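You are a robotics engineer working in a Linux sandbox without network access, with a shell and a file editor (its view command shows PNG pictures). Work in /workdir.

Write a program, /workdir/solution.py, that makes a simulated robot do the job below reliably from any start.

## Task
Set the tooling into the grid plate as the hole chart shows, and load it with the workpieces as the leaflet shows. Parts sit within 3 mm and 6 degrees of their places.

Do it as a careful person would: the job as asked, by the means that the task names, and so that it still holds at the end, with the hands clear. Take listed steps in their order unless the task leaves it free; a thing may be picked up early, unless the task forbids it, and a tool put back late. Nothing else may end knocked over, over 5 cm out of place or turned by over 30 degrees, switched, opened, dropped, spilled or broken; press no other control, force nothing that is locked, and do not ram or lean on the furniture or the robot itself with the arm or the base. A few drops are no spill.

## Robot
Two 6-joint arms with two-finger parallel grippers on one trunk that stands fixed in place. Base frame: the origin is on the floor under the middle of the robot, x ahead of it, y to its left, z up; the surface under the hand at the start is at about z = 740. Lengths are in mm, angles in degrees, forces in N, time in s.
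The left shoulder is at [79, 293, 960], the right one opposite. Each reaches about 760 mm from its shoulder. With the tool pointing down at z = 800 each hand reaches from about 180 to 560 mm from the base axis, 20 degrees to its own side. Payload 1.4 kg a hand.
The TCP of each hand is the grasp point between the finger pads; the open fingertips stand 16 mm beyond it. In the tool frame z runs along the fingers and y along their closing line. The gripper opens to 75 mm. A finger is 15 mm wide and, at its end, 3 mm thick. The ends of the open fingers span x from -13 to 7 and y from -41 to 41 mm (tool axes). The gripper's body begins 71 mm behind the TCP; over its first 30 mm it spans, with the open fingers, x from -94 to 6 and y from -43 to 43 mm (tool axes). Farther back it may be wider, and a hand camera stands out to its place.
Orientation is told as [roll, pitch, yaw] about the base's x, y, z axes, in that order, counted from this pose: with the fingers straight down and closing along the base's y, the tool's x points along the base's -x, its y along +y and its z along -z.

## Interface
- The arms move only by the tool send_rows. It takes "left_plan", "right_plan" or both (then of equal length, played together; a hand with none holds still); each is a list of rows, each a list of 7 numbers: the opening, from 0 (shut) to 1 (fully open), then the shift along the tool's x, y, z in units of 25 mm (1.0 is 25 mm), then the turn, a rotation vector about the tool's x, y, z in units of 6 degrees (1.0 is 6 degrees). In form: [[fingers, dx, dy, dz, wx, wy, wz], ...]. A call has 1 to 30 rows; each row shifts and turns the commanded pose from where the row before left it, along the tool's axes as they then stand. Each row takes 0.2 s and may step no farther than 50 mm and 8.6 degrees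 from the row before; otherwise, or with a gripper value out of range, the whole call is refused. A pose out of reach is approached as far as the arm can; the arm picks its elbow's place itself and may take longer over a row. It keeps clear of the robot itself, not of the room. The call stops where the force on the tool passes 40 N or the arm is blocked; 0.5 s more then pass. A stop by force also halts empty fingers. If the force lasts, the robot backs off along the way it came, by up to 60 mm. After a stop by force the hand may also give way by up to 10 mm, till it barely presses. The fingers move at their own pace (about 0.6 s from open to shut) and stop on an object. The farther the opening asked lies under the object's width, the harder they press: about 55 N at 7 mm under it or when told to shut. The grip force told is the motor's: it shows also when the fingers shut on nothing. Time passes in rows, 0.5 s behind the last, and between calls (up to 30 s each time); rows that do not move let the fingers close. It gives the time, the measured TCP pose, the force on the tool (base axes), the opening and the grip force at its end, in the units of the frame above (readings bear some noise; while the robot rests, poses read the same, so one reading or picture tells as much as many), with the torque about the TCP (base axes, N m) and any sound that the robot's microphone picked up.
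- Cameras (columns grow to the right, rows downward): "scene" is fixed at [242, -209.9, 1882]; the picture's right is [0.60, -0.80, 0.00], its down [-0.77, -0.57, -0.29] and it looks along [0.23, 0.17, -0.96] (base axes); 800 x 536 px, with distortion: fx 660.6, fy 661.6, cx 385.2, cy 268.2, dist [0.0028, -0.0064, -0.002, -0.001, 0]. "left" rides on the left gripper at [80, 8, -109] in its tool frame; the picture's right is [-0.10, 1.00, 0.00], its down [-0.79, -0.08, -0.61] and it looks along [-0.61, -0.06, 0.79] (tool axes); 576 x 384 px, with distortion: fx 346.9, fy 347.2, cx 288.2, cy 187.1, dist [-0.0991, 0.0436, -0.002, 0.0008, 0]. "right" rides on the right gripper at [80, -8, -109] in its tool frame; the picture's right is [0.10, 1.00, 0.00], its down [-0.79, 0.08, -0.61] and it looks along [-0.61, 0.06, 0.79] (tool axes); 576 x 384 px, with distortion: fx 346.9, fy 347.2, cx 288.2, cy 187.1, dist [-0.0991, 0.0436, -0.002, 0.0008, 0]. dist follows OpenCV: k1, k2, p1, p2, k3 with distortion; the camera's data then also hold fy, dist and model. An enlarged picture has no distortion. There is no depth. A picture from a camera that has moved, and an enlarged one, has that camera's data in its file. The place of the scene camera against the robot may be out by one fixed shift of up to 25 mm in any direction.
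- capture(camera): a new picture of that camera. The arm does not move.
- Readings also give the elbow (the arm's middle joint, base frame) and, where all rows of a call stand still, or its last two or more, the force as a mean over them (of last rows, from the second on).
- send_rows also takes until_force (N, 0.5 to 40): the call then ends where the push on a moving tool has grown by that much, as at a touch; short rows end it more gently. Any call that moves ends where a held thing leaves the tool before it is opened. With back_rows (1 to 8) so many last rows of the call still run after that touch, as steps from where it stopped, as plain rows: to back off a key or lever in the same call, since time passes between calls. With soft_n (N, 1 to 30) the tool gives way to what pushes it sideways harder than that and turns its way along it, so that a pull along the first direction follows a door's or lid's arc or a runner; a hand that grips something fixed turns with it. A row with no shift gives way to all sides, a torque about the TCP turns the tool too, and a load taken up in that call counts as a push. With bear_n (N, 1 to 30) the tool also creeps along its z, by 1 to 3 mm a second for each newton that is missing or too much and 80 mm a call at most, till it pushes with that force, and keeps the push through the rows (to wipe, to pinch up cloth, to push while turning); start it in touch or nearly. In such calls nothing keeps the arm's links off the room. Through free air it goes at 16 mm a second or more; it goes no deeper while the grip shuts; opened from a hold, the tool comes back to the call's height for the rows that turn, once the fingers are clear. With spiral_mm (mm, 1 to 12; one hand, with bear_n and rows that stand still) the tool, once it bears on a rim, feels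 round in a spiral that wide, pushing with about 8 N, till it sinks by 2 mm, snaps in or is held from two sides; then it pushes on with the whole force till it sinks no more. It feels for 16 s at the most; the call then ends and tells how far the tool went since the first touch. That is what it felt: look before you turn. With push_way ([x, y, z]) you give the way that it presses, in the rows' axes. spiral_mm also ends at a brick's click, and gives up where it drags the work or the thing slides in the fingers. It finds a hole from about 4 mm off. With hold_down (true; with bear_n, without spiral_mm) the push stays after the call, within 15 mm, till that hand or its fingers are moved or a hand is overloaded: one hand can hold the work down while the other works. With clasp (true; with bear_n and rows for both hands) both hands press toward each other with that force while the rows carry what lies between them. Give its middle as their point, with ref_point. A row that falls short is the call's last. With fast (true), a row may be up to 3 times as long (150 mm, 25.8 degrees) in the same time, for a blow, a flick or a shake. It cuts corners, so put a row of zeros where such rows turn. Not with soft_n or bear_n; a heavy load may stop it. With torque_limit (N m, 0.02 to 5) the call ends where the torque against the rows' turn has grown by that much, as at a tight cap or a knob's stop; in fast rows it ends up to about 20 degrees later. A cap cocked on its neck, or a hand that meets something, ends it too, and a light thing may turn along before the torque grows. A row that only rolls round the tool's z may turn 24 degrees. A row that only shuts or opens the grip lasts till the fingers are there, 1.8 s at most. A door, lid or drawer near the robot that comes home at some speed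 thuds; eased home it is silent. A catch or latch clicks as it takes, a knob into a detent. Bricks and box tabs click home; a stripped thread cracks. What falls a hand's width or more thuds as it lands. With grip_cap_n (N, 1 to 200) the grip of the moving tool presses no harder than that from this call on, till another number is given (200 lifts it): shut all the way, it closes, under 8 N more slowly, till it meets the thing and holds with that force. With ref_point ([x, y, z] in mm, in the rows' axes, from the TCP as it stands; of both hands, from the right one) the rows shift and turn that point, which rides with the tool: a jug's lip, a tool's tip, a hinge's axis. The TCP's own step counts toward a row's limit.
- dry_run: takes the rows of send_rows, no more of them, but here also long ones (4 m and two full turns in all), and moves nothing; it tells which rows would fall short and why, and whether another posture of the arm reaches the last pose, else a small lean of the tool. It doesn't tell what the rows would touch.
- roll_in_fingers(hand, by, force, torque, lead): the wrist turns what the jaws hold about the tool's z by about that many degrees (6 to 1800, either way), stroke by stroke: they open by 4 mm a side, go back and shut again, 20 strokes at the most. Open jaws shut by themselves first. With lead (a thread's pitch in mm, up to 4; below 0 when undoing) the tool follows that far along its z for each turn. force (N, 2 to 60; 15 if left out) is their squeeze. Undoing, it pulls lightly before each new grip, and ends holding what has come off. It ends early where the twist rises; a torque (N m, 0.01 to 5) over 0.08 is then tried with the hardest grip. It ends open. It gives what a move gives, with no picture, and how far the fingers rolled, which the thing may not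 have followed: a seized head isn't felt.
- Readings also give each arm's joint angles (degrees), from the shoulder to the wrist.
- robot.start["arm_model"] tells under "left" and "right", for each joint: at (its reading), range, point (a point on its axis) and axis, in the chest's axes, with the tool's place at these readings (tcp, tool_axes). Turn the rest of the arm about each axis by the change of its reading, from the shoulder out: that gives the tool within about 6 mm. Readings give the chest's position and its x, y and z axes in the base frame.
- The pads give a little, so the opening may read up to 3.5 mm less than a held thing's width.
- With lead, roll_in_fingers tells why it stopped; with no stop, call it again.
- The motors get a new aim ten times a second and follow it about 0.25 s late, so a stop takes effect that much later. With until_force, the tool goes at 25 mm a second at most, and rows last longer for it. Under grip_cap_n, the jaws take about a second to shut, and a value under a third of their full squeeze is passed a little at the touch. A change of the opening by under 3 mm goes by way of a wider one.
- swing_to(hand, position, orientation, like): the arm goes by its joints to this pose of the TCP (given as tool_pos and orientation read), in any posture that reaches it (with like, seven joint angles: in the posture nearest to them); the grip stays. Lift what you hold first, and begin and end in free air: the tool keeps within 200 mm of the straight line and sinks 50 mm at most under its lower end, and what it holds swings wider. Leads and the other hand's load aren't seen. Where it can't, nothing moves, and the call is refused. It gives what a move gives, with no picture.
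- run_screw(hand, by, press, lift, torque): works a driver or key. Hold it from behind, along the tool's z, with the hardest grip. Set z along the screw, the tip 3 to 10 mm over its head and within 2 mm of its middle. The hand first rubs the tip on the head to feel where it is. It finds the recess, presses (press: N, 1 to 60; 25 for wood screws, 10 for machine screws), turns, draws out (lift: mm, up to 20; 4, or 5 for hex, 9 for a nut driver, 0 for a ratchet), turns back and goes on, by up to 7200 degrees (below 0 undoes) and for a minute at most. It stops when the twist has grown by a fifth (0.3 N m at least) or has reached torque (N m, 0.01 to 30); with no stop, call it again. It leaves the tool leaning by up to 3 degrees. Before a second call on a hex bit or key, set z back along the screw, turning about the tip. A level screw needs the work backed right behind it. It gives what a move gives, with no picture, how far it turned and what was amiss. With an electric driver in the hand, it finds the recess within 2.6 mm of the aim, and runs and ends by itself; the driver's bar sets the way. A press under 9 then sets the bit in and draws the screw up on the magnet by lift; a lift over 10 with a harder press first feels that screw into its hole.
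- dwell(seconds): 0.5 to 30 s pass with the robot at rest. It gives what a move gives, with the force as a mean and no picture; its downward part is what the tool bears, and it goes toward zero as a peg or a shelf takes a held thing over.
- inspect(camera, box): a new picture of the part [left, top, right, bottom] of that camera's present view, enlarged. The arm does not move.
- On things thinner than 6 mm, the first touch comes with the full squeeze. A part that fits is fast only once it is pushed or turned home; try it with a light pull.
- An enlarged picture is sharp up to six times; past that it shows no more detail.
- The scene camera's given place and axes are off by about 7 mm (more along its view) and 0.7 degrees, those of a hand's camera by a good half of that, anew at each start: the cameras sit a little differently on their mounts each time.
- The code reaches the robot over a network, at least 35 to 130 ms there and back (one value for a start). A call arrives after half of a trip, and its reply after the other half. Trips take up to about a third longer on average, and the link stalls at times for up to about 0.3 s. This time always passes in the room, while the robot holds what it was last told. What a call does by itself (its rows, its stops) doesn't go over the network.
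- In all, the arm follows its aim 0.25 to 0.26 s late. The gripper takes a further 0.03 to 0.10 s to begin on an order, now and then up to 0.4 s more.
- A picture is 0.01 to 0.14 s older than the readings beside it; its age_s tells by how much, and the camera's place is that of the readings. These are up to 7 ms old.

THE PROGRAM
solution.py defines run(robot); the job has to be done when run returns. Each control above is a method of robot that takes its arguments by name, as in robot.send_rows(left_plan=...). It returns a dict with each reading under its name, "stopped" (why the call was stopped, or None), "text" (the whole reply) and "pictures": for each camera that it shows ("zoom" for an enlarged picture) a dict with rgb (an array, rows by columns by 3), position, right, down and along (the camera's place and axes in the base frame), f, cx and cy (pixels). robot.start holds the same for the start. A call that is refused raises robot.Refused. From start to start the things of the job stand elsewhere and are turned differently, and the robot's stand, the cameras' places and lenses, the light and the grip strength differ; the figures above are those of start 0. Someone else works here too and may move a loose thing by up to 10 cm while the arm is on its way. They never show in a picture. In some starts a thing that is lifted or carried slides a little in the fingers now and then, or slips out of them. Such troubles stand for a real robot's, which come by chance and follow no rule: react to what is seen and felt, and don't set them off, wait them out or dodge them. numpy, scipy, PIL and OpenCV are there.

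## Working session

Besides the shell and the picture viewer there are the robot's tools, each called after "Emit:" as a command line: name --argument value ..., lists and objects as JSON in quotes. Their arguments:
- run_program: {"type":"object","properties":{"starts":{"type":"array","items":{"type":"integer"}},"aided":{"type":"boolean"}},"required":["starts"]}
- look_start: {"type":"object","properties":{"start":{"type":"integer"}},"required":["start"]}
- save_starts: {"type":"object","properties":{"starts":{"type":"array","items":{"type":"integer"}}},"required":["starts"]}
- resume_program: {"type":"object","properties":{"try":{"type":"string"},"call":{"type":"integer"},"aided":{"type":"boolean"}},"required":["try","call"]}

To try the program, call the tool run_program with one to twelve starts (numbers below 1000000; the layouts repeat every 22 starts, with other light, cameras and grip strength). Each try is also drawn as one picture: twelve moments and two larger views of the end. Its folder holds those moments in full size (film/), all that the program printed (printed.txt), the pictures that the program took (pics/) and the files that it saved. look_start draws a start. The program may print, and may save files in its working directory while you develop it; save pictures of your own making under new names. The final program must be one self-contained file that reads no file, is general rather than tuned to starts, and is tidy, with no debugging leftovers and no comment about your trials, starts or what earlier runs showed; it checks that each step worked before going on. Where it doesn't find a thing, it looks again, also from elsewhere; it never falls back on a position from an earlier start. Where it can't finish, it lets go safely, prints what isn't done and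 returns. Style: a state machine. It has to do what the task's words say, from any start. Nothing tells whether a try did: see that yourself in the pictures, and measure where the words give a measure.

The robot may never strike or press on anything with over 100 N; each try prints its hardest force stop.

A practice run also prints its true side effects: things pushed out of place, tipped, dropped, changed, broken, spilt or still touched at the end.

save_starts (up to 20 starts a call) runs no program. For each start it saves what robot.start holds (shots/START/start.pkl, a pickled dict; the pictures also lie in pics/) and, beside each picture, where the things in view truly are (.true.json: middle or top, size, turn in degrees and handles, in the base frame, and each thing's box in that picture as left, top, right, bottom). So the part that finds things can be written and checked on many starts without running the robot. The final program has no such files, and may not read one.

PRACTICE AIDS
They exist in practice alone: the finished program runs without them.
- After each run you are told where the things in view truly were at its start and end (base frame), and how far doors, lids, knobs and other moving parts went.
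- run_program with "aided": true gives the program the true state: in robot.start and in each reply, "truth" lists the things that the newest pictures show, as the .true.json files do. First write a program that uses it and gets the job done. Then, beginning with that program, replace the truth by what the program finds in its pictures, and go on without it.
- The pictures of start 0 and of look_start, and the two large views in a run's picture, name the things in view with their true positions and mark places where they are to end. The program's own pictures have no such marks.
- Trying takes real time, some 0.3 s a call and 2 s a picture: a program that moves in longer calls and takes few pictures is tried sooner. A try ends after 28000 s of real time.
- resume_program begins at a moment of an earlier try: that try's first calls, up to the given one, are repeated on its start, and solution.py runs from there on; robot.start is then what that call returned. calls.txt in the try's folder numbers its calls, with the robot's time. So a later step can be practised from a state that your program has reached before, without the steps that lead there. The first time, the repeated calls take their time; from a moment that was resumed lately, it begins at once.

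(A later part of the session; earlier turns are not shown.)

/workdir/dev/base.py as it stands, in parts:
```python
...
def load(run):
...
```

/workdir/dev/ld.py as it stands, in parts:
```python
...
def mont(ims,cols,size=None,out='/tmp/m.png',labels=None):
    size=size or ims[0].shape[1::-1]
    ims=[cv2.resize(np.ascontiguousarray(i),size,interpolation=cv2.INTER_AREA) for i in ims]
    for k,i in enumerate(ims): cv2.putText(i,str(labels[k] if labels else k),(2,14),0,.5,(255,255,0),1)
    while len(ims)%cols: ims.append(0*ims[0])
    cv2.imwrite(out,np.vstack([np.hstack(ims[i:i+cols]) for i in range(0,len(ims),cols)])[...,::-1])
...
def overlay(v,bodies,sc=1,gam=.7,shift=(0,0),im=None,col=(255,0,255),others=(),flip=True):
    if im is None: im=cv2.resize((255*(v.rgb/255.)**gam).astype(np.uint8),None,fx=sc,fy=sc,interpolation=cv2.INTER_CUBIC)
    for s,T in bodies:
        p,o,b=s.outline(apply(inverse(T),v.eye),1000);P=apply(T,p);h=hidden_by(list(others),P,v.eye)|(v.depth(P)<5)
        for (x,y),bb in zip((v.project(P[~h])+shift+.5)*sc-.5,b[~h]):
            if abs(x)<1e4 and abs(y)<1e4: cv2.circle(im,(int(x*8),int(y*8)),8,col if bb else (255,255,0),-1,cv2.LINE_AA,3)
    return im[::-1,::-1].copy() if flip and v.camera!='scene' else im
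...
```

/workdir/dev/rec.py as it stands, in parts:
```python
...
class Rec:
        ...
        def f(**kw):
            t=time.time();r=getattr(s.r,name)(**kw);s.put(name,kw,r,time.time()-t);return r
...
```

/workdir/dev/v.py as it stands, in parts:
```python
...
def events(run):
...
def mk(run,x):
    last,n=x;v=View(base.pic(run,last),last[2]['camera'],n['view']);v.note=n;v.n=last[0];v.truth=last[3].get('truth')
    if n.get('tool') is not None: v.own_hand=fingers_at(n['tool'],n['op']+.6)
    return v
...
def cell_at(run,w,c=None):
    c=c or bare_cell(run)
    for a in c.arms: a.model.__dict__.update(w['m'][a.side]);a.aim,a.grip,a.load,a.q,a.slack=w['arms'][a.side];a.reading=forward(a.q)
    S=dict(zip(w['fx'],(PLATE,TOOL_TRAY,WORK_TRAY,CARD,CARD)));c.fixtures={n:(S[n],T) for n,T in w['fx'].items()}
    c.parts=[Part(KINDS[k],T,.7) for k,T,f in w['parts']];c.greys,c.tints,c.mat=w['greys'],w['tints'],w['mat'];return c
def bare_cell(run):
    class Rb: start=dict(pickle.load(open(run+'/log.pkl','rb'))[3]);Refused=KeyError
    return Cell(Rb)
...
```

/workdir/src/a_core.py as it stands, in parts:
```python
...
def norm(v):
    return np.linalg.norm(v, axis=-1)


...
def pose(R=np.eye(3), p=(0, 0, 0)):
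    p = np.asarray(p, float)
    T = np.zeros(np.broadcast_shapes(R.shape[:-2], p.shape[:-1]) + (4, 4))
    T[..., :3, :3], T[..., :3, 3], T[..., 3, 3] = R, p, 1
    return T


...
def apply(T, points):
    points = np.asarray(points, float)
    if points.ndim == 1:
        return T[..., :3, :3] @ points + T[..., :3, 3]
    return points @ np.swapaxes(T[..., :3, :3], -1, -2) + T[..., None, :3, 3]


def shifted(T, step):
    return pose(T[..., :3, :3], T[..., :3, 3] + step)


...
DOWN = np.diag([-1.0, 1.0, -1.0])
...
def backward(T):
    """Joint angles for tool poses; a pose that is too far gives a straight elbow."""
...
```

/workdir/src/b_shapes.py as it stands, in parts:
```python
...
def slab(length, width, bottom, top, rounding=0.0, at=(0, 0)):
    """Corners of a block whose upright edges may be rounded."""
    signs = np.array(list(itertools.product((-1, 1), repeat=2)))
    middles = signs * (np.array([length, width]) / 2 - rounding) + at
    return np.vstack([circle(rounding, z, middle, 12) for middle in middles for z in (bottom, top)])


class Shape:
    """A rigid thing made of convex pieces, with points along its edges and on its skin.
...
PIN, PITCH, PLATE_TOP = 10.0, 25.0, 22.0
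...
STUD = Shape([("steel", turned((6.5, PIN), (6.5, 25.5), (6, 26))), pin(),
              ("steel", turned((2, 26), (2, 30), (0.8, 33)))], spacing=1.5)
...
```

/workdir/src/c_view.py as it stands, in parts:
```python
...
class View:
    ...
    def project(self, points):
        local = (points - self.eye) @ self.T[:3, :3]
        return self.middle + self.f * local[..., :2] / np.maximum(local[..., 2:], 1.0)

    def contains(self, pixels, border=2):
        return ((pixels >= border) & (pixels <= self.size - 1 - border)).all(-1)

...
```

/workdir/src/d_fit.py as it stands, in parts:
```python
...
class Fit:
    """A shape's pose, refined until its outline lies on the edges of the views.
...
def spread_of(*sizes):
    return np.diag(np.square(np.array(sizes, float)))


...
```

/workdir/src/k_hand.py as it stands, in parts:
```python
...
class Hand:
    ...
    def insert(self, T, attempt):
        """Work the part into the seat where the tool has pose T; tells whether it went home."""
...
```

```bash
cd /workdir && cat src/i_find.py
```

```text
from h_cell import *  # dev
# ---------------------------------------------------------------- finding things

# A tint is (log red/green, log blue/green), counted from the plate's grey.
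TINTS = {"red": (1.1, -0.1), "orange": (0.52, -0.92), "brass": (0.12, -0.72), "blue": (-0.5, 0.6),
         "green": (-0.88, -0.54)}
COLOURS = [*TINTS, "black", "steel"]
BLACK, STEEL, BARE, GREY, HIDDEN = range(len(TINTS), len(TINTS) + 5)


def cover(view, size, pieces, scale=0.5, origin=(0, 0), grow=0):
    """A mask of where convex pieces show in a scaled picture that begins at origin."""
    mask = np.zeros(size, np.uint8)
    for points in pieces:
        pixels = (view.project(points[view.depth(points) > 15]) - origin) * scale
        if len(pixels) > 2:
            cv2.fillConvexPoly(mask, cv2.convexHull(pixels.round().astype(np.int32)), 1)
    return widened(mask, grow)


def widened(mask, pixels):
    disc = cv2.getStructuringElement(cv2.MORPH_ELLIPSE, (2 * abs(pixels) + 1,) * 2)
    return (cv2.dilate if pixels > 0 else cv2.erode)(mask.astype(np.uint8), disc) > 0


def opened(mask, pixels):
    return widened(widened(mask, -pixels), pixels)


def pieces_of(*bodies):
    return [apply(T, points) for shape, T in bodies for points in shape.pieces]


def pick(image, pixels, outside):
    """The image's values at the nearest pixels."""
    x, y = np.moveaxis(pixels.round().astype(int), -1, 0)
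    inside = (x >= 0) & (y >= 0) & (x < image.shape[1]) & (y < image.shape[0])
    return np.where(inside, image[y * inside, x * inside], outside)


class Finder:
    """Sorts the pixels of some views by colour and explains them with shapes."""

    def __init__(self, cell, views):
        self.cell, self.views, self.labels = cell, views, {}
        self.trace = []  # dev

    def tint_and_light(self, view, colours=None):
        colours = cv2.pyrDown(view.rgb) if colours is None else colours
        colours = (colours.astype(np.float32) + 3) / (self.cell.greys[view.camera] + 3)
        return np.log(colours[..., ::2] / colours[..., 1:2]), colours.max(-1)

    def tints_at(self, points):
        """The tint of each point in each view; not a number where the view doesn't show it."""
        tints = []
        for view in self.views:
            pixels = view.project(points)
            tint = self.tint_and_light(view, view.sample(pixels, 2))[0]
            hand = cover(view, view.size[::-1] // 2, pieces_of(*view.own_hand), grow=6)
            tints.append(np.where(pick(hand, pixels / 2, True)[..., None], np.nan, tint).astype(np.float16))
        return np.array(tints)

    def find_fixtures(self):
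        """Learn the tints and the extent of the mat, and where the trays and cards stand."""
        cell, step = self.cell, 5
        x, y = np.meshgrid(np.arange(-460, 300, step), np.arange(-760, 760, step))
        points = np.stack([x, y, 0 * x], -1)
        tints = self.tints_at(points)
        cell.tints = {name: np.nanmedian(tints[:, area].reshape(-1, 2).astype(float), 0) for name, area in (
            ("mat", (abs(x + 190) < 60) & (abs(y) < 500)), ("tray", (abs(x) < 60) & (abs(abs(y) - 272) < 70)))}
        seen = np.isfinite(tints[..., 0]).sum(0) + 1e-3
        mat = sum(norm(tint - cell.tints["mat"]) < 0.06 for tint in tints) / seen
        beyond = np.append(y[(mat > 0.7).sum(1) < 8, 0], [-760, 760])
        front = x[0, np.argmax((mat > 0.7).sum(0) > 30)]
        cell.mat = np.column_stack(grid(np.linspace(front + 15, 300, 30), np.linspace(
            beyond[beyond < 0].max() + 20, beyond[beyond > 0].min() - 20, 60), 0))
        white = sum(norm(tint - cell.tints["tray"]) < 0.1 for tint in tints) / seen - mat
        for name, (shape, T) in list(cell.fixtures.items())[1:]:
            foot = shape.edges[shape.edges[:, 2] + shape.middle[2] < 0.5, :3] + shape.middle
            inward = EX if shape is CARD else -unit(foot)
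            dx, dy, yaw = grid(*((range(-30, 130, 4), range(-80, 81, 8), range(-16, 17)) if shape is CARD
                                 else (range(-48, 49, 4), range(-48, 49, 4), range(-10, 11, 2))))
            poses = pose(rz(yaw), apply(T, -shape.middle) + np.column_stack([dx, dy, 0 * dx]))
            score = sum(np.sign(depth) * pick(white, (apply(poses, (foot + depth * inward)[::2]) - points[0, 0])[..., :2] / step,
                                              0).sum(1) for depth in (-14, -5, 5, 14))
            T = poses[np.argmax(score)] @ pose(p=shape.middle)
            fit = Fit(shape, T, spread_of(8, 8, 0.01, 0.01, 0.01, 2), self.views, reaches=(12, 6, 3))
            cell.fixtures[name] = shape, fit.T

    def label(self, view):
        """What each pixel of the halved picture shows."""
        cell, (tint, light) = self.cell, self.tint_and_light(view)

        def shows(pieces, grow=0):
            return cover(view, light.shape, pieces, grow=grow)

        plate, tool_tray, work_tray, *others = pieces_of(*cell.fixtures.values())
        top = shows([piece[piece[:, 2] > 10] for piece in (tool_tray, work_tray)], -2)
        field = shows([slab(165, 215, PLATE_TOP, PLATE_TOP)]) & ~shows(HOLES[:, None] + circle(5.5, 0, count=8), 1)
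        on_plate, mat = shows([plate], 2), ~shows([plate, tool_tray, work_tray], 2)
        shine = np.minimum(light / np.where(mat, 0.72, 1.05), 1.1).astype(np.float32)
        light = light / cv2.morphologyEx(shine, cv2.MORPH_CLOSE, np.ones((int(45 * view.f / view.eye[2]) | 1,) * 2))
        off_mat = norm(tint - cell.tints["mat"]) > np.maximum(0.6 * norm(tint), 0.09)
        off_tray = cv2.blur(tint - cell.tints["tray"], (3, 3)) @ unit(-cell.tints["tray"]) > 0.04
        off_plate = opened(abs(light - cv2.medianBlur((light * 100).astype(np.uint8), 31) / 100) > 0.15, 2)
        black = (light < 0.24) | (light < 0.54) & np.where(top, off_tray, off_mat)
        black = np.where(on_plate, opened(black, int(2.4 * view.f / view.eye[2] + 1)), opened(black, 1))
        steel = mat & off_mat | top & off_tray | field & off_plate
        labels = np.select([black, steel, mat | top | field], [BLACK, STEEL, BARE], GREY)
        gaps = norm(tint[..., None, :] - np.array([*TINTS.values(), 1.6 * cell.tints["mat"], (0.05, -0.1)], np.float32))
        labels = np.where((gaps.argmin(-1) < len(TINTS)) & (light > 0.2), gaps.argmin(-1), labels)
        foreign = shows(others + pieces_of(*view.own_hand), 2) | mat & ~shows([cell.mat])
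        foreign |= shows([apply(T, shape.edges[:, :3]) for shape, T in cell.robot_bodies()], 4)
        self.labels[view] = np.where(foreign & (labels >= BLACK) | shows(others[2:]), HIDDEN, labels).astype(np.uint8)

    def explain(self, body):
        for view, labels in self.labels.items():
            labels[cover(view, labels.shape, pieces_of(body), grow=2)] = HIDDEN

    def warm_points(self, points, colours):
        """For each colour, the points where most of the views show it."""
        seen = np.array([pick(labels, view.project(points) / 2, np.uint8(HIDDEN))
                         for view, labels in self.labels.items()])
        voters = {colour: (seen < (GREY if colour == STEEL else HIDDEN)).sum(0) for colour in colours}
        return [points[2 * (seen == colour).sum(0) > np.maximum(voters[colour], 2)] for colour in colours]

    def best_views(self, point, most=6):
        """The views that show the point best, from different sides."""
        views, around = list(self.labels), point + np.vstack([circle(8, 0, count=8), circle(30, 0, count=8)])
        sights = np.array([view.eye - point for view in views])
        worth = np.array([(pick(self.labels[view], view.project(around) / 2, HIDDEN) != HIDDEN).mean() ** 2 * view.f
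                          for view in views]) / norm(sights)
        chosen = []
        while len(chosen) < most and worth.max() > 0.05:
            chosen.append(views[worth.argmax()])
            worth *= np.minimum(angle_between(sights, sights[worth.argmax()]) / 30, 1)
        return chosen

    def guesses(self, kind, votes, point):
        """For each way that a kind may lean, the pose near point that gets most votes, with these."""
        reach = kind.shape.radius + 4
        patches = [Patch(view, image, point, reach, 20) for view, image in votes.items()]
        steps = np.linspace(-0.8, 0.8, 27) * reach
        places = np.column_stack(grid(point[0] + steps, point[1] + steps, np.arange(1, 52, 2.5)))
        spots = [patch.spots(places) for patch in patches]
        ground = self.cell.ground(places)
        for lean in kind.leans:
            bottom = places[:, 2] + (kind.shape.corners @ lean[2]).min()
            afloat = np.where(bottom > -3, 0.5 * bottom + 4 * np.minimum(abs(bottom), abs(bottom - ground)), np.inf)
            span = 1 if kind.round and abs(lean[2, 2]) > 0.999 else 360
            options = []
            for R in rz(np.arange(0, span, 12 if kind.shape.radius > 35 else 30)) @ lean:
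                score = np.mean([patch.scores(kind.shape, R)[spot] for patch, spot in zip(patches, spots)], 0) - afloat
                options.append((score.max(), kind, pose(R, places[score.argmax()])))
            yield max(options, key=lambda option: option[0])

    def match(self, kinds, colour, point, views):
        """The kind and the fit that best explain a colour around a point, and their votes."""
        worth = np.full(HIDDEN + 1, -0.2, np.float32)
        worth[[STEEL, BARE, GREY, HIDDEN, colour]] = (0, -0.18, -0.03, 0, 1) if colour == STEEL else (0.2, -1, -0.7, 0, 1)
        votes = {view: worth[self.labels[view]] for view in views}
        for view, image in votes.items():
            before = point + unit((view.eye - point) * [1, 1, 0]) * 25
            if self.cell.ground(before) > self.cell.ground(point):
                screen = min(pieces_of(*self.cell.fixtures.values())[:3], key=lambda piece: norm(piece.mean(0) - before))
                image[cover(view, image.shape, [screen]) & (image < 0)] = 0
        guesses = [guess for kind in kinds for guess in self.guesses(kind, votes, point)]
        patches = [Patch(view, image, point, 60, 50) for view, image in votes.items()]
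        top, results = max(score for score, _, _ in guesses), []
        for attempt in range(6):
            for score, kind, T in guesses:
                if score > top - 0.3 * abs(top) - 60:
                    T = shifted(T, self.cell.random.normal(0, 3.5 * min(attempt, 1), 3))
                    fit = Fit(kind.shape, T, spread_of(4, 4, 4, 8, 8, 8), views, self.cell.things(),
                              (9, 5, 2.5, 1.2)[1 - attempt % 2:])
                    results.append((kind, fit, np.mean([patch.score(kind.shape, fit.T) for patch in patches])))
            if max(fit.support for _, fit, _ in results) > SURE + 0.05:
                break
        top = max(score for _, _, score in results)
        self.last = results  # dev
        return max(results, key=lambda result: result[1].support + 0.4 * result[2] / (abs(top) + 150))

    def find(self, kinds, points):
        """Parts of the given kinds above the given points of the table, the surest first."""
        for view in self.views:
            self.label(view)
        for part in self.cell.parts:
            self.explain(part.body)
        found, colours = [], sorted({COLOURS.index(kind.shape.colour) for kind in kinds})
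        space = np.vstack([points + z * EZ for z in range(7, 50, 9)])
        for colour, warm in zip(colours, self.warm_points(space, colours)):
            alike = [kind for kind in kinds if kind.shape.colour == COLOURS[colour]]
            for _ in range(2 + 2 * len(alike)):
                warm = self.warm_points(warm, [colour])[0]
                near = max(cKDTree(warm).query_ball_point(warm, 16), key=len, default=[])
                if not alike or len(near) < (5 if colour == STEEL else 30):
                    break
                point = warm[near].mean(0)
                warm = warm[norm(warm - point) > 9]
                views = self.best_views(point)
                if len(views) < 2:
                    continue
                kind, fit, score = self.match(list(dict.fromkeys(alike)), colour, point, views)
                self.trace.append((point, len(near), score, kind, fit, self.last))  # dev
                likely = fit.support > 0.3 and score > (20 if colour == STEEL else 150)
                if likely and not self.cell.behind_card(fit.T[:3, 3]):
                    found.append(Part(kind, fit.T, fit.support))
                    self.explain((kind.shape, fit.T))
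                    if fit.support > SURE:
                        alike.remove(kind)
        return sorted(found, key=lambda part: -part.support)


class Patch:
    """A view's votes in a square around a point, scaled so that reach mm are half pixels."""

    def __init__(self, view, votes, point, reach, half):
        self.view, self.point, self.half, self.area = view, point, half, (reach / half) ** 2
        self.scale, self.middle = view.depth(point) / view.f * half / reach, view.project(point)
        warp = np.column_stack([2 * self.scale * np.eye(2), 2 * half - self.middle * self.scale])
        self.votes = cv2.warpAffine(votes, warp, (4 * half + 1,) * 2) * self.area

    def mask(self, shape, T, half):
        return cover(self.view, (2 * half + 1,) * 2, pieces_of((shape, T)), self.scale,
                     self.middle - half / self.scale)

    def score(self, shape, T):
        return self.votes[self.mask(shape, T, 2 * self.half)].sum()

    def scores(self, shape, R):
        """The score of a turned shape for each of its shifts across the patch."""
        mask = self.mask(shape, pose(R, self.point), self.half)
        return cv2.matchTemplate(self.votes.astype(np.float32), mask.astype(np.float32), cv2.TM_CCORR).ravel()

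    def spots(self, places):
        """Which of these scores belong to the given places."""
        shifts = ((self.view.project(places) - self.middle) * self.scale).round().astype(int)
        return (np.clip(shifts, -self.half, self.half) + self.half) @ [1, 2 * self.half + 1]
```

```bash
cd /workdir && sed -n 120,258p src/a_core.py; cat src/e_arm.py
```

```text
# zero with the upper arm upright, the forearm ahead and the fingers down.

DOWN = np.diag([-1.0, 1.0, -1.0])
SHOULDER, UPPER_ARM = np.array([20.0, 0, 0]), np.array([0, 0, 264.0])
FOREARM, WRIST = np.array([245.0, 0, 60.05]), np.array([0, 0, -74.05])
HAND = np.array([-44.0, 0, -166.27])
LOWEST = np.array([-140, -80, -64, -174, -84, -114.0])
HIGHEST = np.array([140, 112, 80, -5, 84, 114.0])
STIFFNESS = np.radians([80, 75, 80, 12, 10, 10])


def chain(q):
    """Tool pose, and a point on each joint's axis with that axis, for angles q."""
    R1 = rz(q[..., 0])
    R2 = R1 @ ry(q[..., 1])
    R3 = R2 @ ry(q[..., 2])
    R4 = R3 @ ry(q[..., 3])
    R5 = R4 @ rx(q[..., 4])
    R6 = R5 @ rz(q[..., 5])
    shoulder = R1 @ SHOULDER
    elbow = shoulder + R2 @ UPPER_ARM
    wrist = elbow + R3 @ FOREARM
    hand = wrist + R4 @ WRIST
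    points = np.stack([0 * hand, shoulder, elbow, wrist, hand, hand], -2)
    axes = np.stack([R1[..., 2], R1[..., 1], R1[..., 1], R1[..., 1], R4[..., 0], R5[..., 2]], -2)
    return pose(R6 @ DOWN, hand + R6 @ HAND), points, axes


def forward(q):
    return chain(q)[0]


def jacobian(q, at=None):
    """Twist of the tool (or of the point at, riding on it) per degree of each joint."""
    T, points, axes = chain(q)
    at = T[:3, 3] if at is None else at
    return np.vstack([np.radians(np.cross(axes, at - points)).T, axes.T])


def backward(T):
    """Joint angles for tool poses; a pose that is too far gives a straight elbow."""
    R = T[..., :3, :3] @ DOWN
    hand = T[..., :3, 3] - R @ HAND
    q1 = heading(hand)
    R = rz(-q1) @ R
    pitch = np.degrees(np.arctan2(R[..., 0, 2], R[..., 2, 2]))
    q5 = np.degrees(np.arcsin(np.clip(-R[..., 1, 2], -1, 1)))
    q6 = np.degrees(np.arctan2(R[..., 1, 0], R[..., 1, 1]))
    wrist = (rz(-q1) @ hand[..., None])[..., 0] - ry(pitch) @ WRIST - SHOULDER
    a, b = norm(UPPER_ARM), norm(FOREARM)
    bend = np.arccos(np.clip((norm(wrist) ** 2 - a * a - b * b) / (2 * a * b), -1, 1))
    q2 = np.degrees(np.arctan2(wrist[..., 0], wrist[..., 2])
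                    - np.arctan2(b * np.sin(bend), a + b * np.cos(bend)))
    q3 = np.degrees(bend - np.arctan2(FOREARM[0], FOREARM[2]))
    return np.stack([q1, q2, q3, pitch - q2 - q3, q5, q6], -1)


def joint_room(q):
    """Degrees left to the nearest joint limit."""
    return np.minimum(q - LOWEST, HIGHEST - q).min(-1)


def weight_torque(q):
    """Rough torque (N m) of the arm's own weight about each joint."""
    T, p, axes = chain(q)
    masses = [(1.5, (p[..., 1, :] + p[..., 2, :]) / 2), (1.0, (p[..., 2, :] + p[..., 3, :]) / 2),
              (0.5, (p[..., 3, :] + p[..., 4, :]) / 2), (0.4, apply(T, [-44, 0, -131])),
              (0.7, apply(T, [-44, 0, -90]))]
    torque = np.zeros(q.shape)
    for last, (mass, at) in enumerate(masses, 2):
        lever = at[..., None, :] - p
        moment = lever[..., 0] * axes[..., 1] - lever[..., 1] * axes[..., 0]
        torque[..., :last] += 9.81e-3 * mass * moment[..., :last]
    return torque


def strain(q, force, point=(0, 0, 0)):
    """How far beyond q the soft joints are commanded to push with a force (N) at a point of the tool."""
    T, points, axes = chain(q)
    levers = np.cross(axes, apply(T, point)[..., None, :] - points) / 1000
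    return (levers @ force[..., None])[..., 0] / STIFFNESS


class Calibration:
    """Where a hand and its camera truly are, given the angles that the motors read."""

    PLAY = np.array([0.15, 0.03, 0.0, 0.0, 0.09, 0.05])
    SAG = np.array([0, 0.04, 0.03, 0.3, 0.6, 0])
    WOBBLE = np.array([0.04, 0.025, 0.025, 0.03, 0.04, 0.03])
    # Expected size of each error: base pose, joint zeros, sag, camera mount.
    SPREAD = np.array([30, 30, 15, 1, 1.5, 3, 1, 2, 2, 3, 3, 3,
                       1e-3, 0.03, 0.03, 0.1, 0.2, 1e-3, 3, 3, 4, 0.3, 0.3, 0.3])

    def __init__(self, base, mount):
        self.given_base, self.given_mount = base, mount
        self.samples = []
        self.use(np.zeros(len(self.SPREAD)))

    def use(self, errors):
        self.errors = errors
        self.base = nudged(self.given_base, errors[:6])
        self.zeros, self.sag = errors[6:12], self.SAG + errors[12:18]
        self.mount = nudged(self.given_mount, errors[18:])

    def bent(self, q):
        return self.zeros + self.sag * weight_torque(q)

    def tool(self, q):
        return self.base @ forward(q + self.bent(q))

    def angles(self, T):
        q = backward(inverse(self.base) @ T)
        return q - self.bent(q - self.zeros)

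    def camera_spread(self, q, wobble):
        """Covariance of the camera's pose where each joint may be off by wobble."""
        J = jacobian(q, (forward(q) @ self.mount)[:3, 3]) * wobble
        J = np.kron(np.eye(2), self.base[:3, :3]) @ J
        return J @ J.T + np.diag([0.1] * 3 + [0.015] * 3) ** 2

    def learn(self, q, camera, covariance):
        """Add a camera pose measured on the plate and fit the errors anew."""
        spread = covariance + self.camera_spread(q, self.WOBBLE)
        self.samples.append((q, camera, np.linalg.inv(np.linalg.cholesky(spread))))
        angles, cameras, whiten = map(np.array, zip(*self.samples))

        def misfit(errors):
            self.use(errors)
            return (whiten @ difference(self.tool(angles) @ self.mount, cameras)[..., None])[..., 0]

        errors = self.errors
        for round_ in range(3):
            r = misfit(errors)
            trust = 1 / np.sqrt(1 + min(round_, 1) * (norm(r)[:, None] / 6) ** 2)
            J = np.stack([((misfit(errors + 1e-3 * step) - r) * trust).ravel() * 1e3
                          for step in np.diag(self.SPREAD)], 1)
            pull = J.T @ (r * trust).ravel() + errors / self.SPREAD
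            errors = errors - self.SPREAD * np.linalg.solve(J.T @ J + np.eye(len(errors)), pull)
        return norm(misfit(errors))
from c_view import *  # dev
# ------------------------------------------------------------------------- arms

FULL_OPENING, TABLE_HEIGHT = 75.0, 740.0


class Stopped(Exception):
    """A move ended before its last row."""


class Arm:
    """One arm: its readings, its commanded pose and its moves through joint space."""

    FRICTION = np.array([0.3, 1.1, -0.8, 0.7, 0.65, 0.6])

    def __init__(self, rig, side):
        self.rig, self.side = rig, side
        self.sign = 1 if side == "left" else -1
        start = rig.robot.start
        self.origin = np.array(start["chest position"]) + [*start["arm_model"][side]["point"][0][:2], 0]
        self.q, self.slack, self.grip, self.load = None, np.zeros(6), FULL_OPENING, 0.0
        self.read(start)
        self.aim = self.reading
        mount = inverse(shifted(self.reading, self.origin)) @ reported_pose(start["pictures"][side])
        self.model = Calibration(pose(p=self.origin - TABLE_HEIGHT * EZ), mount)
        self.parked = np.array([80.0 * self.sign, 0, 20, -20, 0, 0])

    def read(self, reply):
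        """Take over the readings; joint angles and tool pose refine each other."""
        def value(name):
            return np.array(reply[f"{self.side}_{name}"], float)

        R = Rotation.from_euler("xyz", value("orientation"), degrees=True).as_matrix()
        q = np.delete(value("joint angles"), 2) - [0, 0, 90, 90, 90, 0]
        self.update(pose(R @ DOWN, value("tool_pos")), q * [-self.sign, 1, 1, 1, self.sign, self.sign], 1.0)
        self.opening, self.force = float(value("opening")), value("ft_force")

    def update(self, tool, q, trust):
        self.reading = shifted(tool, -self.origin)
        weight = np.repeat([0.4, 1, trust], [3, 3, 6])
        miss = np.concatenate([difference(self.reading, forward(q)), np.zeros(6)])
        q = q + np.linalg.lstsq(np.vstack([jacobian(q), np.eye(6)]) * weight[:, None], miss * weight,
                                rcond=None)[0]
        if self.q is not None:
            self.slack = np.clip(self.slack + self.q - q, -Calibration.PLAY, Calibration.PLAY)
        self.q = q

    @property
    def tool(self):
        return self.model.tool(self.q + self.slack)

    @property
    def drag(self):
        """How far each joint trails its command while it turns."""
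        return np.array([0.15, 0.27 + 0.048 * weight_torque(self.q)[1], 0.52, 0.78, 0.55, 0.5])

    @property
    def commanded(self):
        q = backward(self.aim)
        return q - strain(q, self.load * EZ)

    def play(self, postures, **options):
        """Command one posture after the other, a row each, with an allowance for the load (N)."""
        rows, postures = [], np.array(postures)
        for T in forward(postures + strain(postures, self.load * EZ)):
            step = inverse(self.aim) @ T
            shift, twist = step[:3, 3].round(1), turn_vector(step[:3, :3]).round(2)
            self.aim = self.aim @ pose(turn(twist), shift)
            rows.append([float(x) for x in (self.grip / FULL_OPENING, *shift / 25, *twist / 6)])
        for first in range(0, len(rows), 30):
            reply = self.rig.call("send_rows", **{f"{self.side}_plan": rows[first:first + 30]}, **options)
            if reply["stopped"] or "out of reach" in reply["text"]:
                self.aim = self.reading
                raise Stopped(reply["stopped"] or "out of reach")

    def steps(self, waypoints, speed=40.0):
        """Postures for rows that pass through the waypoints at speed mm a row."""
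        postures = [self.commanded]
        for q in waypoints:
            line = np.linspace(postures[-1], q, 13)
            T = forward(line)
            move = difference(T[1:], T[:-1]) * 12
            count = max(norm(move[:, :3]).max() / speed, norm(move[:, 3:]).max() / min(8, speed / 2), 1)
            postures += list(np.linspace(postures[-1], q, int(np.ceil(count)) + 1)[1:])
        return postures[1:]

    def move(self, *waypoints, speed=40.0):
        self.play(self.steps(waypoints, speed) + [waypoints[-1]])

    def anchor(self):
        """Set the commanded pose absolutely, which ends the drift of relative rows."""
        angles = Rotation.from_matrix(self.aim[:3, :3] @ DOWN).as_euler("xyz", degrees=True).round(1)
        position = (self.aim[:3, 3] + self.origin).round(1)
        try:
            self.rig.call("swing_to", hand=self.side, position=position.tolist(), orientation=angles.tolist())
        except self.rig.robot.Refused:
            return
        self.aim = pose(Rotation.from_euler("xyz", angles, degrees=True).as_matrix() @ DOWN,
                        position - self.origin)

    def set_grip(self, opening, **options):
        self.grip = float(np.clip(opening, 0, FULL_OPENING))
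        self.play([self.commanded], **options)


class Rig:
    """The robot's two arms and three cameras."""

    def __init__(self, robot):
        self.robot = robot
        self.arms = {side: Arm(self, side) for side in ("left", "right")}
        self.scene_camera = shifted(reported_pose(robot.start["pictures"]["scene"]), -TABLE_HEIGHT * EZ)

    def call(self, control, **arguments):
        reply = getattr(self.robot, control)(**arguments)
        for arm in self.arms.values():
            arm.read(reply)
        return reply

    def other(self, arm):
        return self.arms["right" if arm.side == "left" else "left"]

    def move_frame(self, T):
        self.scene_camera = T @ self.scene_camera
        for arm in self.arms.values():
            arm.model = Calibration(T @ arm.model.base, arm.model.mount)

    def camera_pose(self, camera):
        arm = self.arms.get(camera)
        return arm.tool @ arm.model.mount if arm else self.scene_camera

    def look(self, camera, points=None, margin=0.0):
        """A picture of the whole view, or one enlarged to the points with a margin (mm)."""
        whole = View(self.robot.start["pictures"][camera], camera, self.camera_pose(camera))
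        middle, half = whole.size / 2, whole.size / 2
        if points is not None:
            points = np.reshape(points, (-1, 3))
            pad = (margin * whole.f / np.maximum(whole.depth(points), 30))[:, None]
            low, high = (whole.project(points) - pad).min(0), (whole.project(points) + pad).max(0)
            half = half * np.clip(((high - low) / whole.size).max(), 1 / 6, 1)
            flat = ((low + high) / 2 - whole.middle) / whole.f
            bulge = self.robot.start["pictures"][camera]["dist"][0] * min(flat @ flat, 0.7)
            middle = np.clip(whole.middle + flat * whole.f * (1 + bulge), half, whole.size - half)
        return self.inspect(camera, np.ravel([middle - half, middle + half] / whole.size))

    def inspect(self, camera, shares):
        """An enlarged picture of a box that is given in shares of the whole view."""
        size = self.robot.start["pictures"][camera]["rgb"].shape[1::-1]
        box = np.round(np.multiply(shares, 2 * size)).astype(int).tolist()
        picture = self.robot.inspect(camera=camera, box=box)["pictures"]["zoom"]
        arm = self.arms.get(camera)
        if arm:
            arm.update(reported_pose(picture) @ inverse(arm.model.given_mount), arm.q, 0.1)
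        view = View(picture, camera, self.camera_pose(camera))
        view.own_hand = fingers_at(arm.tool, arm.opening + 0.6) if arm else []
        REC.note(view=view.T, tag=REC.tag, tool=arm and arm.tool, op=arm and arm.opening)  # dev
        return view


def looking_at(arm, target, azimuth, elevation, distance, lift=12.0, roll=0.0):
    """Tool poses whose camera sees target, lift degrees off its axis, away from the fingers."""
    R = rz(azimuth) @ ry(elevation)
    axes = R @ rx(roll) @ ry(-np.asarray(lift)) @ np.array([[0, 0, 1], [1, 0, 0], [0, 1, 0.0]])
    return pose(axes, target - R[..., 0] * np.asarray(distance)[..., None]) @ inverse(arm.model.mount)
```

```bash
cd /workdir && cat dev/far.py; python dev/far.py 24 22 | cut -c1-200
```

```text
import sys,glob,re
rows=[]
for d in sorted(glob.glob('runs/0%s*/log.txt'%sys.argv[1])):
    t=open(d).read()
    for m in re.finditer(r'  plan ([\d.]+) \[\((.*?)\n(?:.*\n)??PICK call (\d+) .*?mem=\d+ (.*?) at.*\n((?:(?:  |STOP).*\n)*)',t):
        arr=re.findall(r'array\(\[(.*?)\]\)',m[2]);q=[a for a in arr if a.count(',')==5][0];q=[float(x) for x in q.split(',')]
        b=m[5];f=lambda p:re.sub(r'\s+',' ',' '.join(re.findall(p,b)[:1]))
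        rows.append((q[2],'%s %s %s c%s q%s settle%s sight %s op %s %s'%(d[5:-8].replace('start',''),m[3],m[4][:8],m[1],[int(x) for x in q[1:]],f(r'settle (\[.*?\])'),f(r'sight (.*)'),f(r'opening (.*)'),'STOP' if 'STOP' in b else '')))
for r in sorted(rows)[:int(sys.argv[2])]: print(r[1])
024_124 423 mandrel c12.3 q[81, -54, -83, 14, 3] settle[1.3 2.86 4.25] sight 0.77 [ 0.12 -0.32 -1.31] 1 q3 -54 op 18.0 of 20 
024_127 490 shaft c29.9 q[81, -52, -71, 13, 92] settle[0.91 1.88 0.78] sight 0.77 [0.65 0.97 0.89] 1 q3 -34 op 15.2 of 16 
024_118 294 shaft c20.8 q[75, -50, -56, -8, -93] settle[0.52 1.21 1.38] sight 0.78 [0. 1.11 0.65] 1 q3 -38 op 15.2 of 16 
024_118 479 stud c7.3 q[77, -49, -80, 6, 0] settle[0.3 2.08 0.18] sight 0.31 [-5.18 -3.65 -0.43] 12 q3 -50 op  
024_118 487 stud c9.4 q[77, -49, -80, 6, 1] settle[1.11 1.98 3.83] sight 0.25 [ 0.56 -1.48 -1.51] 12 q3 -49 op 11.4 of 13 
024_118 239 stud c14.1 q[76, -47, -89, 6, 2] settle[ 0.79 -1.69 2.84] sight 0.75 [-4.87 -0.78 -1.81] 1 q3 -48 op 0.0 of 13 
024_118 838 stud c25.1 q[75, -47, -76, -5, -8] settle[-0.2 2.01 -3.68] sight 0.69 [-4.46 2.25 -4.1 ] 7 q3 -48 op  
024_119 161 vee bloc c26.9 q[81, -47, -88, -9, -53] settle[ 2.54 -1.51 7.42] sight 0.79 [ 0.38 1.48 -0.89] 1 q3 -35 op 31.4 of 32 
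024_119 461 mandrel c24.2 q[84, -47, -97, -9, -53] settle[ 2.12 -0.43 4.62] sight 0.75 [ 0.81 0.15 -1.41] 1 q3 -35 op 25.5 of 28 
024_118 884 stud c28.4 q[76, -46, -79, -18, 0] settle[2.96 1.54 1.87] sight 0.62 [-3.16 2.42 -1.63] 1 q3 -48 op 0.0 of 13 
024_124 537 nameplat c11.4 q[71, -45, -22, 45, 98] settle[ 2.93 -1.68 7.51] sight 0.79 [ 0.57 -0.11 -2.08] 1 q3 -46 op 38.4 of 40 
024_125 351 stud c8.0 q[74, -44, -86, 5, 2] settle[-0.84 1.08 -1.86] sight 0.75 [-1.69 -0.74 -0.92] 1 q3 -45 op 11.5 of 13 
024_127 598 nameplat c13.6 q[72, -44, -35, -51, -83] settle[1.35 1.11 1.82] sight 0.79 [ 0.31 3.5 -1.36] 1 q3 -43 op 38.4 of 40 
024_131 451 nameplat c6.2 q[72, -43, -65, -38, -39] settle[-0.08 1.07 -0.77] sight 0.76 [ 1.19 0.85 -0.41] 1 q3 -44 op 38.8 of 40 
024_126 677 nameplat c6.1 q[69, -42, -21, 47, 102] settle[ 0.85 -0.62 1.71] sight 0.79 [ 3.44 -3.35 -1.11] 9 q3 -44 op 38.8 of 40 
024_119 1051 orange k c4.7 q[73, -41, -82, -1, -2] settle[ 0.79 -0.44 1.44] sight 0.74 [-1.09 0.83 -1.32] 1 q3 -41 op 22.6 of 24 
024_130 487 nameplat c6.3 q[72, -41, -70, -38, -38] settle[ 1.18 0.32 -1.08] sight 0.77 [ 0.82 1.56 -0.97] 1 q3 -42 op 38.7 of 40 
024_125 163 shaft c15.8 q[69, -37, -65, 11, 107] settle[1.96 0.89 2.29] sight 0.72 [ 0.65 -0.26 -0.17] 1 q3 -28 op 23.1 of 24 
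024_125 505 nameplat c4.4 q[65, -36, -35, -41, -88] settle[3.32 1.77 3.87] sight 0.81 [ 0.34 1.82 -1.23] 1 q3 -36 op 38.8 of 40 
024_131 615 blue kno c3.8 q[67, -35, -71, 17, 20] settle[1.65 2.26 1.71] sight 0.73 [ 0.61 1.88 -0.53] 1 q3 -36 op 22.3 of 24 
024_118 821 stud c22.0 q[70, -34, -90, -5, -7] settle[2.53 1.25 2.72] sight 0.64 [ 0.38 2.44 -0.78] 1 q3 -34 op 0.0 of 13 
024_118 865 stud c23.4 q[70, -34, -89, -6, -8] settle[-0.2 -2.3 3.09] sight 0.70 [-3.19 0.63 -1.07] 1 q3 -35 op 0.0 of 13 
```

```bash
cd /workdir && cat > /tmp/a.py <<'E'
import sys;sys.path.insert(0,'/workdir/dev')
from v import *
np.set_printoptions(precision=1,suppress=True,linewidth=200)
run='runs/024_start118'
L=base.load(run)
c=bare_cell(run);a=c.arms[0]
for e in L:
    if e[1]=='note' and e[2].get('tag')=='world' and e[0]==239: w=e[2]
    if 240<=e[0]<=254 and 'left_joint angles' in e[3]:
        r=e[3];q=(np.delete(r['left_joint angles'],2)-[0,0,90,90,90,0])*[-1,1,1,1,1,1]
        R = Rotation.from_euler("xyz", r["left_orientation"], degrees=True).as_matrix()
        T=shifted(pose(R@DOWN,r['left_tool_pos']),-a.origin)
        print(e[0],q,backward(T),np.array(r['left_tool_pos']),np.array(r['left_elbow']),np.array(r['left_ft_force']))
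print(w['m']['left']['zeros'],w['m']['left']['sag']*10,w['m']['left']['errors'])
for n,note,V,_ in events(run):
    if 239<n<256 and note['tag']=='sight':
        v=mk(run,V[0]);v.doubt=0.02
        T=note['T']
        for k in range(4): f=Fit(STUD,T,spread_of(15,15,15,.1,.1,.1),[v],[],(2,1));T=f.T
        print(n,note['T'][:3,3],T[:3,3],'%.2f'%f.support,v.eye,norm(v.eye-T[:3,3]))
E
python /tmp/a.py
```

```text
240 [-26.8  69.3 -47.1 -81.8   5.8   1.8] [-26.8  69.4 -47.2 -81.7   5.8   1.8] [692.5  -2.4 857.1] [ 298.1  180.1 1053. ] [-0.8  1.6 -0.9]
241 [-26.8  70.  -48.1 -82.1   5.9   1.8] [-26.8  70.1 -48.3 -81.9   5.8   1.8] [695.3  -3.6 857.6] [ 298.8  178.9 1050.1] [-7.6  3.7 -0.3]
242 [-27.   73.  -47.3 -84.6   6.3   2.1] [-27.1  73.1 -47.4 -84.5   6.4   2.1] [692.3  -4.3 823.2] [ 302.9  175.8 1037.1] [ 2.5 -1.2 -1. ]
244 [-26.9  73.  -47.2 -84.7   6.3   2. ] [-26.8  73.  -47.2 -84.6   6.3   2. ] [693.3  -1.8 822.9] [ 302.8  176.9 1037. ] [-3.4  1.   1.2]
246 [-26.8  78.2 -51.8 -86.8   6.2   1.9] [-26.8  78.2 -51.8 -86.8   6.2   1.9] [702.1  -6.2 802.5] [ 308.1  174.  1013.8] [ 1.3 -0.9  1. ]
248 [-26.9  79.6 -53.9 -85.1   6.4   2. ] [-26.9  79.6 -54.  -85.    6.3   2. ] [701.   -5.9 795.9] [ 308.9  174.  1007.9] [ 0.8 -0.3  1.9]
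250 [-26.9  80.6 -56.  -84.1   6.4   2. ] [-26.9  80.5 -55.7 -84.3   6.4   2. ] [702.3  -7.2 795.3] [ 310.1  172.9 1002.9] [ 2.4 -1.7  0.4]
252 [-26.9  80.3 -56.  -84.    6.4   2. ] [-26.9  80.2 -55.8 -84.1   6.4   2. ] [702.9  -7.4 799.1] [ 310.1  172.8 1004.1] [-0.4  0.   0. ]
253 [-26.9  80.7 -55.9 -84.7   6.4   2. ] [-26.9  80.8 -56.2 -84.5   6.4   1.9] [704.   -7.7 796.9] [ 310.  173. 1003.] [ 4.  -2.2 -0.5]
254 [-26.9  80.4 -55.3 -85.    6.5   2. ] [-26.9  80.3 -55.2 -85.    6.5   2. ] [703.2  -7.5 796.6] [ 310.1  172.9 1004. ] [-3.1  1.3 -0.4]
[-0.   0.9 -0.3  5.   0.5  2.7] [0.  0.  0.2 4.1 7.3 0. ] [18.2 -7.5 -1.7 -0.5 -0.6 -0.4 -0.   0.9 -0.3  5.   0.5  2.7  0.  -0.  -0.   0.1  0.1  0.   2.5  1.5  0.5 -0.1  0.  -0.1]
243 [128.8 132.2  18.3] [129.1 132.1  18.2] 0.76 [-11.1 189.3  63. ] 157.86146655684
245 [128.6 131.5  17.8] [128.7 131.5  17.8] 0.75 [-11.  189.2  62.7] 157.62170097726732
247 [130.3 130.1  17.2] [130.3 130.   17.2] 0.76 [ -1.9 184.7  38.1] 144.63272835233977
249 [131.3 129.5  16.8] [131.3 129.4  16.8] 0.74 [ -3.2 185.4  34.4] 146.7920307743293
251 [132.3 128.9  16.5] [132.3 128.9  16.5] 0.72 [ -2.  184.8  33.7] 146.49699025012066
```

```bash
cd /workdir && cat > /tmp/a.py <<'E'
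import sys;sys.path.insert(0,'/workdir/dev')
from v import *
np.set_printoptions(precision=1,suppress=True,linewidth=200)
run='runs/024_start118'
ims=[]
for n,note,V,w in events(run):
    if n in(245,251) and note['tag']=='sight':
        v=mk(run,V[0]);c=cell_at(run,w)
        print(v.f,v.size,v.middle,V[0][0][2])
        ims.append(cv2.resize(overlay(v,[(STUD,note['T']),*v.own_hand,*list(c.fixtures.values())]),None,fx=1,fy=1))
mont(ims,2)
E
python /tmp/a.py; cat src/c_view.py | sed -n 1,75p
```

```text
864.4 [576 384] [328.1 481.4] {'camera': 'left', 'box': [162, 0, 384, 148]}
823.9 [576 384] [312.3 325.9] {'camera': 'left', 'box': [160, 53, 397, 211]}
from b_shapes import *  # dev
# --------------------------------------------------------------------- pictures


def reported_pose(picture):
    axes = np.array([picture["right"], picture["down"], picture["along"]]).T
    return pose(Rotation.from_matrix(axes).as_matrix(), picture["position"])


class View:
    """A picture without distortion, and the pose of the camera that took it."""

    def __init__(self, picture, camera, T):
        self.rgb = np.ascontiguousarray(picture["rgb"], np.uint8)
        self.f, self.middle = picture["f"], np.array([picture["cx"], picture["cy"]])
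        self.size = np.array(self.rgb.shape[1::-1])
        self.camera, self.T = camera, T
        self.doubt, self.own_hand, self.levels = 1.0, [], [self.rgb]

    @property
    def eye(self):
        return self.T[:3, 3]

    def depth(self, points):
        return (points - self.eye) @ self.T[:3, 2]

    def project(self, points):
        local = (points - self.eye) @ self.T[:3, :3]
        return self.middle + self.f * local[..., :2] / np.maximum(local[..., 2:], 1.0)

    def contains(self, pixels, border=2):
        return ((pixels >= border) & (pixels <= self.size - 1 - border)).all(-1)

    def rays(self, pixels):
        flat = (pixels - self.middle) / self.f
        return flat @ self.T[:3, :2].T + self.T[:3, 2]

    def at_height(self, pixels, z):
        rays = self.rays(pixels)
        return self.eye + rays * (z - self.eye[2]) / np.minimum(rays[..., 2:], -1e-3)

    def sample(self, pixels, blur=1.0):
        """Colours at a two-dimensional array of pixels, smoothed over about blur pixels."""
        level = int(np.clip(np.log2(blur) + 0.3, 0, 4))
        while len(self.levels) <= level:
            self.levels.append(cv2.pyrDown(self.levels[-1]))
        return cv2.remap(self.levels[level], (pixels / 2 ** level).astype(np.float32), None,
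                         cv2.INTER_LINEAR, borderMode=cv2.BORDER_REPLICATE).astype(np.float32)


def dark_spots(view):
    """Middles (pixels) of the dark round spots that have the size of the plate's holes."""
    grey = cv2.GaussianBlur(view.rgb.astype(np.float32).mean(2), (0, 0), 0.7)
    light = grey / (1 + cv2.morphologyEx(grey, cv2.MORPH_CLOSE, np.ones((41, 41), np.uint8)))
    count, labels, boxes, _ = cv2.connectedComponentsWithStats((light < 0.66).astype(np.uint8))
    spots = []
    for label, (x, y, w, h, area) in enumerate(boxes):
        if area < 6 or max(w, h) > 45 or not view.contains(np.array([[x, y], [x + w, y + h]])).all():
            continue
        window = np.s_[y - 2:y + h + 2, x - 2:x + w + 2]
        near = cv2.dilate((labels[window] == label).astype(np.uint8), np.ones((3, 3), np.uint8))
        m = cv2.moments(np.clip((0.82 - light[window]) / 0.25, 0, 1) * near)
        spread = np.array([[m["mu20"], m["mu11"]], [m["mu11"], m["mu02"]]]) / m["m00"]
        middle = np.array([m["m10"], m["m01"]]) / m["m00"] + [x - 2, y - 2]
        flat = view.at_height(middle + [[0, 0], [1, 0], [0, 1]], PLATE_TOP)[:, :2]
        scale = (flat[1:] - flat[0]).T
        across = 4 * np.sqrt(np.abs(np.linalg.eigvalsh(scale @ spread @ scale.T)))
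        filled = m["m00"] / (4 * np.pi * np.sqrt(abs(np.linalg.det(spread))) + 1e-9)
        if filled > 0.88 and across[0] > 5.5 and across[1] < 13:
            spots.append(middle)
    return np.array(spots).reshape(-1, 2)


def largest_lattice(points):
    """The largest square lattice of the plate's pitch among points: {cell: index}."""
```

View /tmp/m.png

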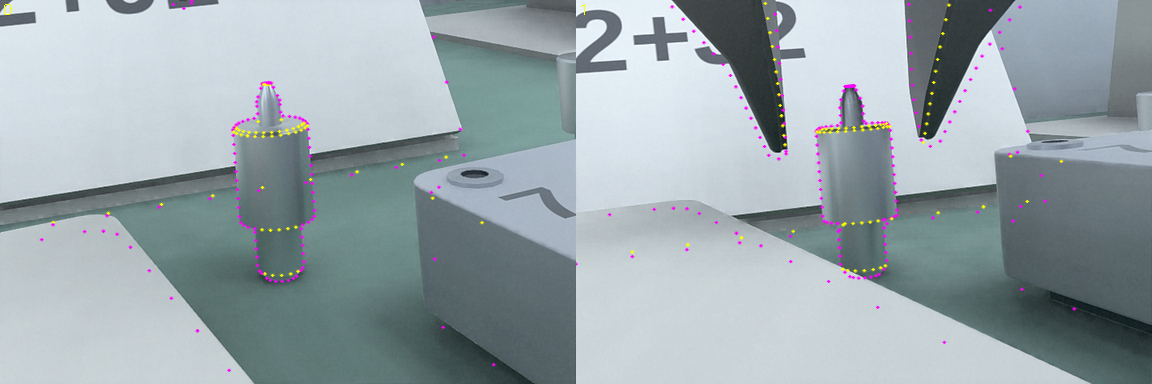

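```bash
cd /workdir && cat src/d_fit.py | sed -n 1,112p; cat > /tmp/a.py <<'E'
import sys;sys.path.insert(0,'/workdir/dev')
from v import *
np.set_printoptions(precision=1,suppress=True,linewidth=200)
run='runs/024_start118'
P=Shape([("plate", slab(195, 245, 4, PLATE_TOP, 5))], spacing=1.5)
ims=[]
for n,note,V,w in events(run):
    if 239<n<256 and note['tag']=='sight':
        v=mk(run,V[0]);c=cell_at(run,w);v.doubt=.02
        T0=c.fixtures['plate'][1];T=shifted(T0,note['T'][:3,3]-[124,131.5,16.5])
        Q=copy.copy(P);k=v.contains(v.project(apply(T,P.edges[:,:3])),8);Q.edges=P.edges[k];Q.sharp=P.sharp[k]
        for k in range(4): f=Fit(Q,T,spread_of(15,15,15,.01,.01,.01),[v],[],(3,2,1));T=f.T
        print(n,'stud',note['T'][:3,3]-[124,131.5,16.5],'plate',T[:3,3]-T0[:3,3],'%.2f'%f.support)
        if n in(245,251): ims.append(overlay(v,[(Q,T)]))
mont(ims,2)
E
python /tmp/a.py
```

```text
from c_view import *  # dev
# -------------------------------------------------------------- outline fitting

SURE = 0.58


def hidden_by(bodies, points, eye):
    """Which points are hidden from the eye by any of the (shape, pose) bodies."""
    hidden = np.zeros(len(points), bool)
    sight = unit(points - eye)
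    for shape, T in bodies:
        offset = T[:3, 3] - eye
        near = ~hidden & (offset @ offset - (sight @ offset) ** 2 < shape.radius ** 2)
        if near.any():
            hidden[near] = shape.crossings((points[near] - T[:3, 3]) @ T[:3, :3], -offset @ T[:3, :3])[0]
    return hidden


class Edges:
    """The picture's edges on short lines across a shape's expected outline."""

    TAPS = np.arange(-11, 12)

    def __init__(self, view, shift, shape, T, reach, others):
        inside = view.contains(view.project(apply(T, shape.edges[:, :3])), 3)
        points, outward, bounding = shape.outline(apply(inverse(T), view.eye), wanted=inside)
        points, outward = apply(T, points), outward @ T[:3, :3].T
        seen = ~hidden_by(others + view.own_hand, points, view.eye)
        self.view, self.count = view, seen.sum()
        if self.count < 8:
            return
        points, outward, bounding = points[seen], outward[seen], bounding[seen]
        self.grain = view.depth(T[:3, 3]) / view.f
        self.step = max(reach / 9, 0.7 * self.grain)
        pixels, motion = view.project(points) + shift / self.grain, pixel_motion(view, points, T[:3, 3])
        along = unit((motion[..., :3] @ np.cross(outward, points - view.eye)[..., None])[..., 0])
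        self.across = np.column_stack([-along[:, 1], along[:, 0]])
        self.motion = (self.across[:, None] @ motion)[:, 0] * self.grain
        self.pixels = pixels  # dev
        stride = self.step / self.grain
        lines = pixels[:, None] + self.across[:, None] * self.TAPS[:, None] * stride
        colours = [view.sample(lines + along[:, None] * side * stride, stride) for side in (-1, 0, 1)]
        mean = sum(colours) / 3
        rise = norm(mean[:, 2:] - mean[:, :-2])
        before, peak, after = rise[:, :-2], rise[:, 1:-1], rise[:, 2:]
        strength = np.maximum(peak - 1.2 * norm(colours[2] - colours[0])[:, 2:-2], 0)
        self.weight = ((peak >= before) & (peak > after)) * strength ** 2 / (strength ** 2 + 7.0 ** 2)
        self.weight *= 0.4 + 0.6 * peak / (peak.max(1, keepdims=True) + 1e-3)
        between = np.clip((after - before) / np.maximum(4 * peak - 2 * (before + after), 1e-3), -0.5, 0.5)
        self.offset = (self.TAPS[2:-2] + between) * self.step

    def pull(self, expected, width):
        """For each line: how far its likely edge is from expected (mm), and how sure that is."""
        miss = self.offset - expected[:, None]
        odds = self.weight * np.exp(-0.5 * (miss / (width * self.step)) ** 2)
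        total = odds.sum(1)
        return (odds * miss).sum(1) / (total + 1e-9), total / (total + 0.15)


class Fit:
    """A shape's pose, refined until its outline lies on the edges of the views.

    The pose is drawn toward the guess as the covariance spread of its twist allows.
    """

    def __init__(self, shape, guess, spread, views, others=(), reaches=(5, 2.5, 1.2)):
        self.shape, self.T, self.spread, self.support = shape, guess, spread, 0.0
        self.shifts = {view: np.zeros(2) for view in views}
        for reach in reaches:
            edges = [Edges(view, self.shifts[view], shape, self.T, reach, list(others)) for view in views]
            self.edges = [e for e in edges if e.count >= 8]
            if not self.edges:
                self.support = 0.0
                return
            self.refine(guess, np.linalg.inv(spread))

    def refine(self, guess, stiffness):
        size = 6 + 2 * len(self.edges)
        prior = np.diag(np.repeat([0.0] * 3 + [e.view.doubt ** -2 for e in self.edges], 2))
        prior[:6, :6] = stiffness
        wanted = np.concatenate([difference(guess, self.T)] + [-self.shifts[e.view] for e in self.edges])
        x = np.zeros(size)
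        slopes = [np.zeros((e.count, size)) for e in self.edges]
        for k, (J, e) in enumerate(zip(slopes, self.edges)):
            J[:, :6], J[:, 6 + 2 * k:8 + 2 * k] = e.motion, e.across
        for width in (5, 4, 3, 2.2, 1.6, 1.2, 1.2):
            H, g, sure = prior.copy(), prior @ (wanted - x), []
            for J, e in zip(slopes, self.edges):
                miss, e.sure = e.pull(J @ x, width)
                weight = e.sure / (width * e.step * 1.2) ** 2
                H += (J.T * weight) @ J
                g += (J.T * weight) @ miss
                sure.append(e.sure)
            x += np.linalg.solve(H, g)
        self.T, self.spread = nudged(self.T, x[:6]), np.linalg.inv(H)[:6, :6]
        self.support = np.concatenate(sure).sum() / max(sum(map(len, sure)), 40)
        for e, shift in zip(self.edges, x[6:].reshape(-1, 2)):
            self.shifts[e.view] += shift


def spread_of(*sizes):
    return np.diag(np.square(np.array(sizes, float)))


def knurl_lead(view, T):
    """How much more ribbed a knob's side looks at its upper end than at its lower end."""
    eye = apply(inverse(T), view.eye)
    around, z = np.meshgrid(heading(eye) + np.arange(-45, 45.1, 1.5), np.outer([1, -1], np.arange(3, 6.6, 0.5)))
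    side = np.stack([12 * np.cos(np.radians(around)), 12 * np.sin(np.radians(around)), z], -1)
    light = np.log(view.sample(view.project(apply(T, side))).max(-1) + 10).reshape(2, -1, len(around[0])).mean(1)
    upper, lower = np.median(abs(light[:, 3:-3] - (light[:, 6:] + light[:, :-6]) / 2), 1)
    return (upper - lower) * (1 - unit(eye)[2] ** 2)
243 stud [4.8 0.7 1.8] plate [ 6.5 -0.5  0.6] 0.79
245 stud [4.6 0.  1.3] plate [ 6.1 -1.1  0.2] 0.79
247 stud [ 6.3 -1.4  0.7] plate [ 6.6 -2.2  0.4] 0.83
249 stud [ 7.3 -2.   0.3] plate [ 7.4 -2.6  0.1] 0.80
251 stud [ 8.3 -2.6  0. ] plate [ 8.3 -3.1 -0.2] 0.80
```

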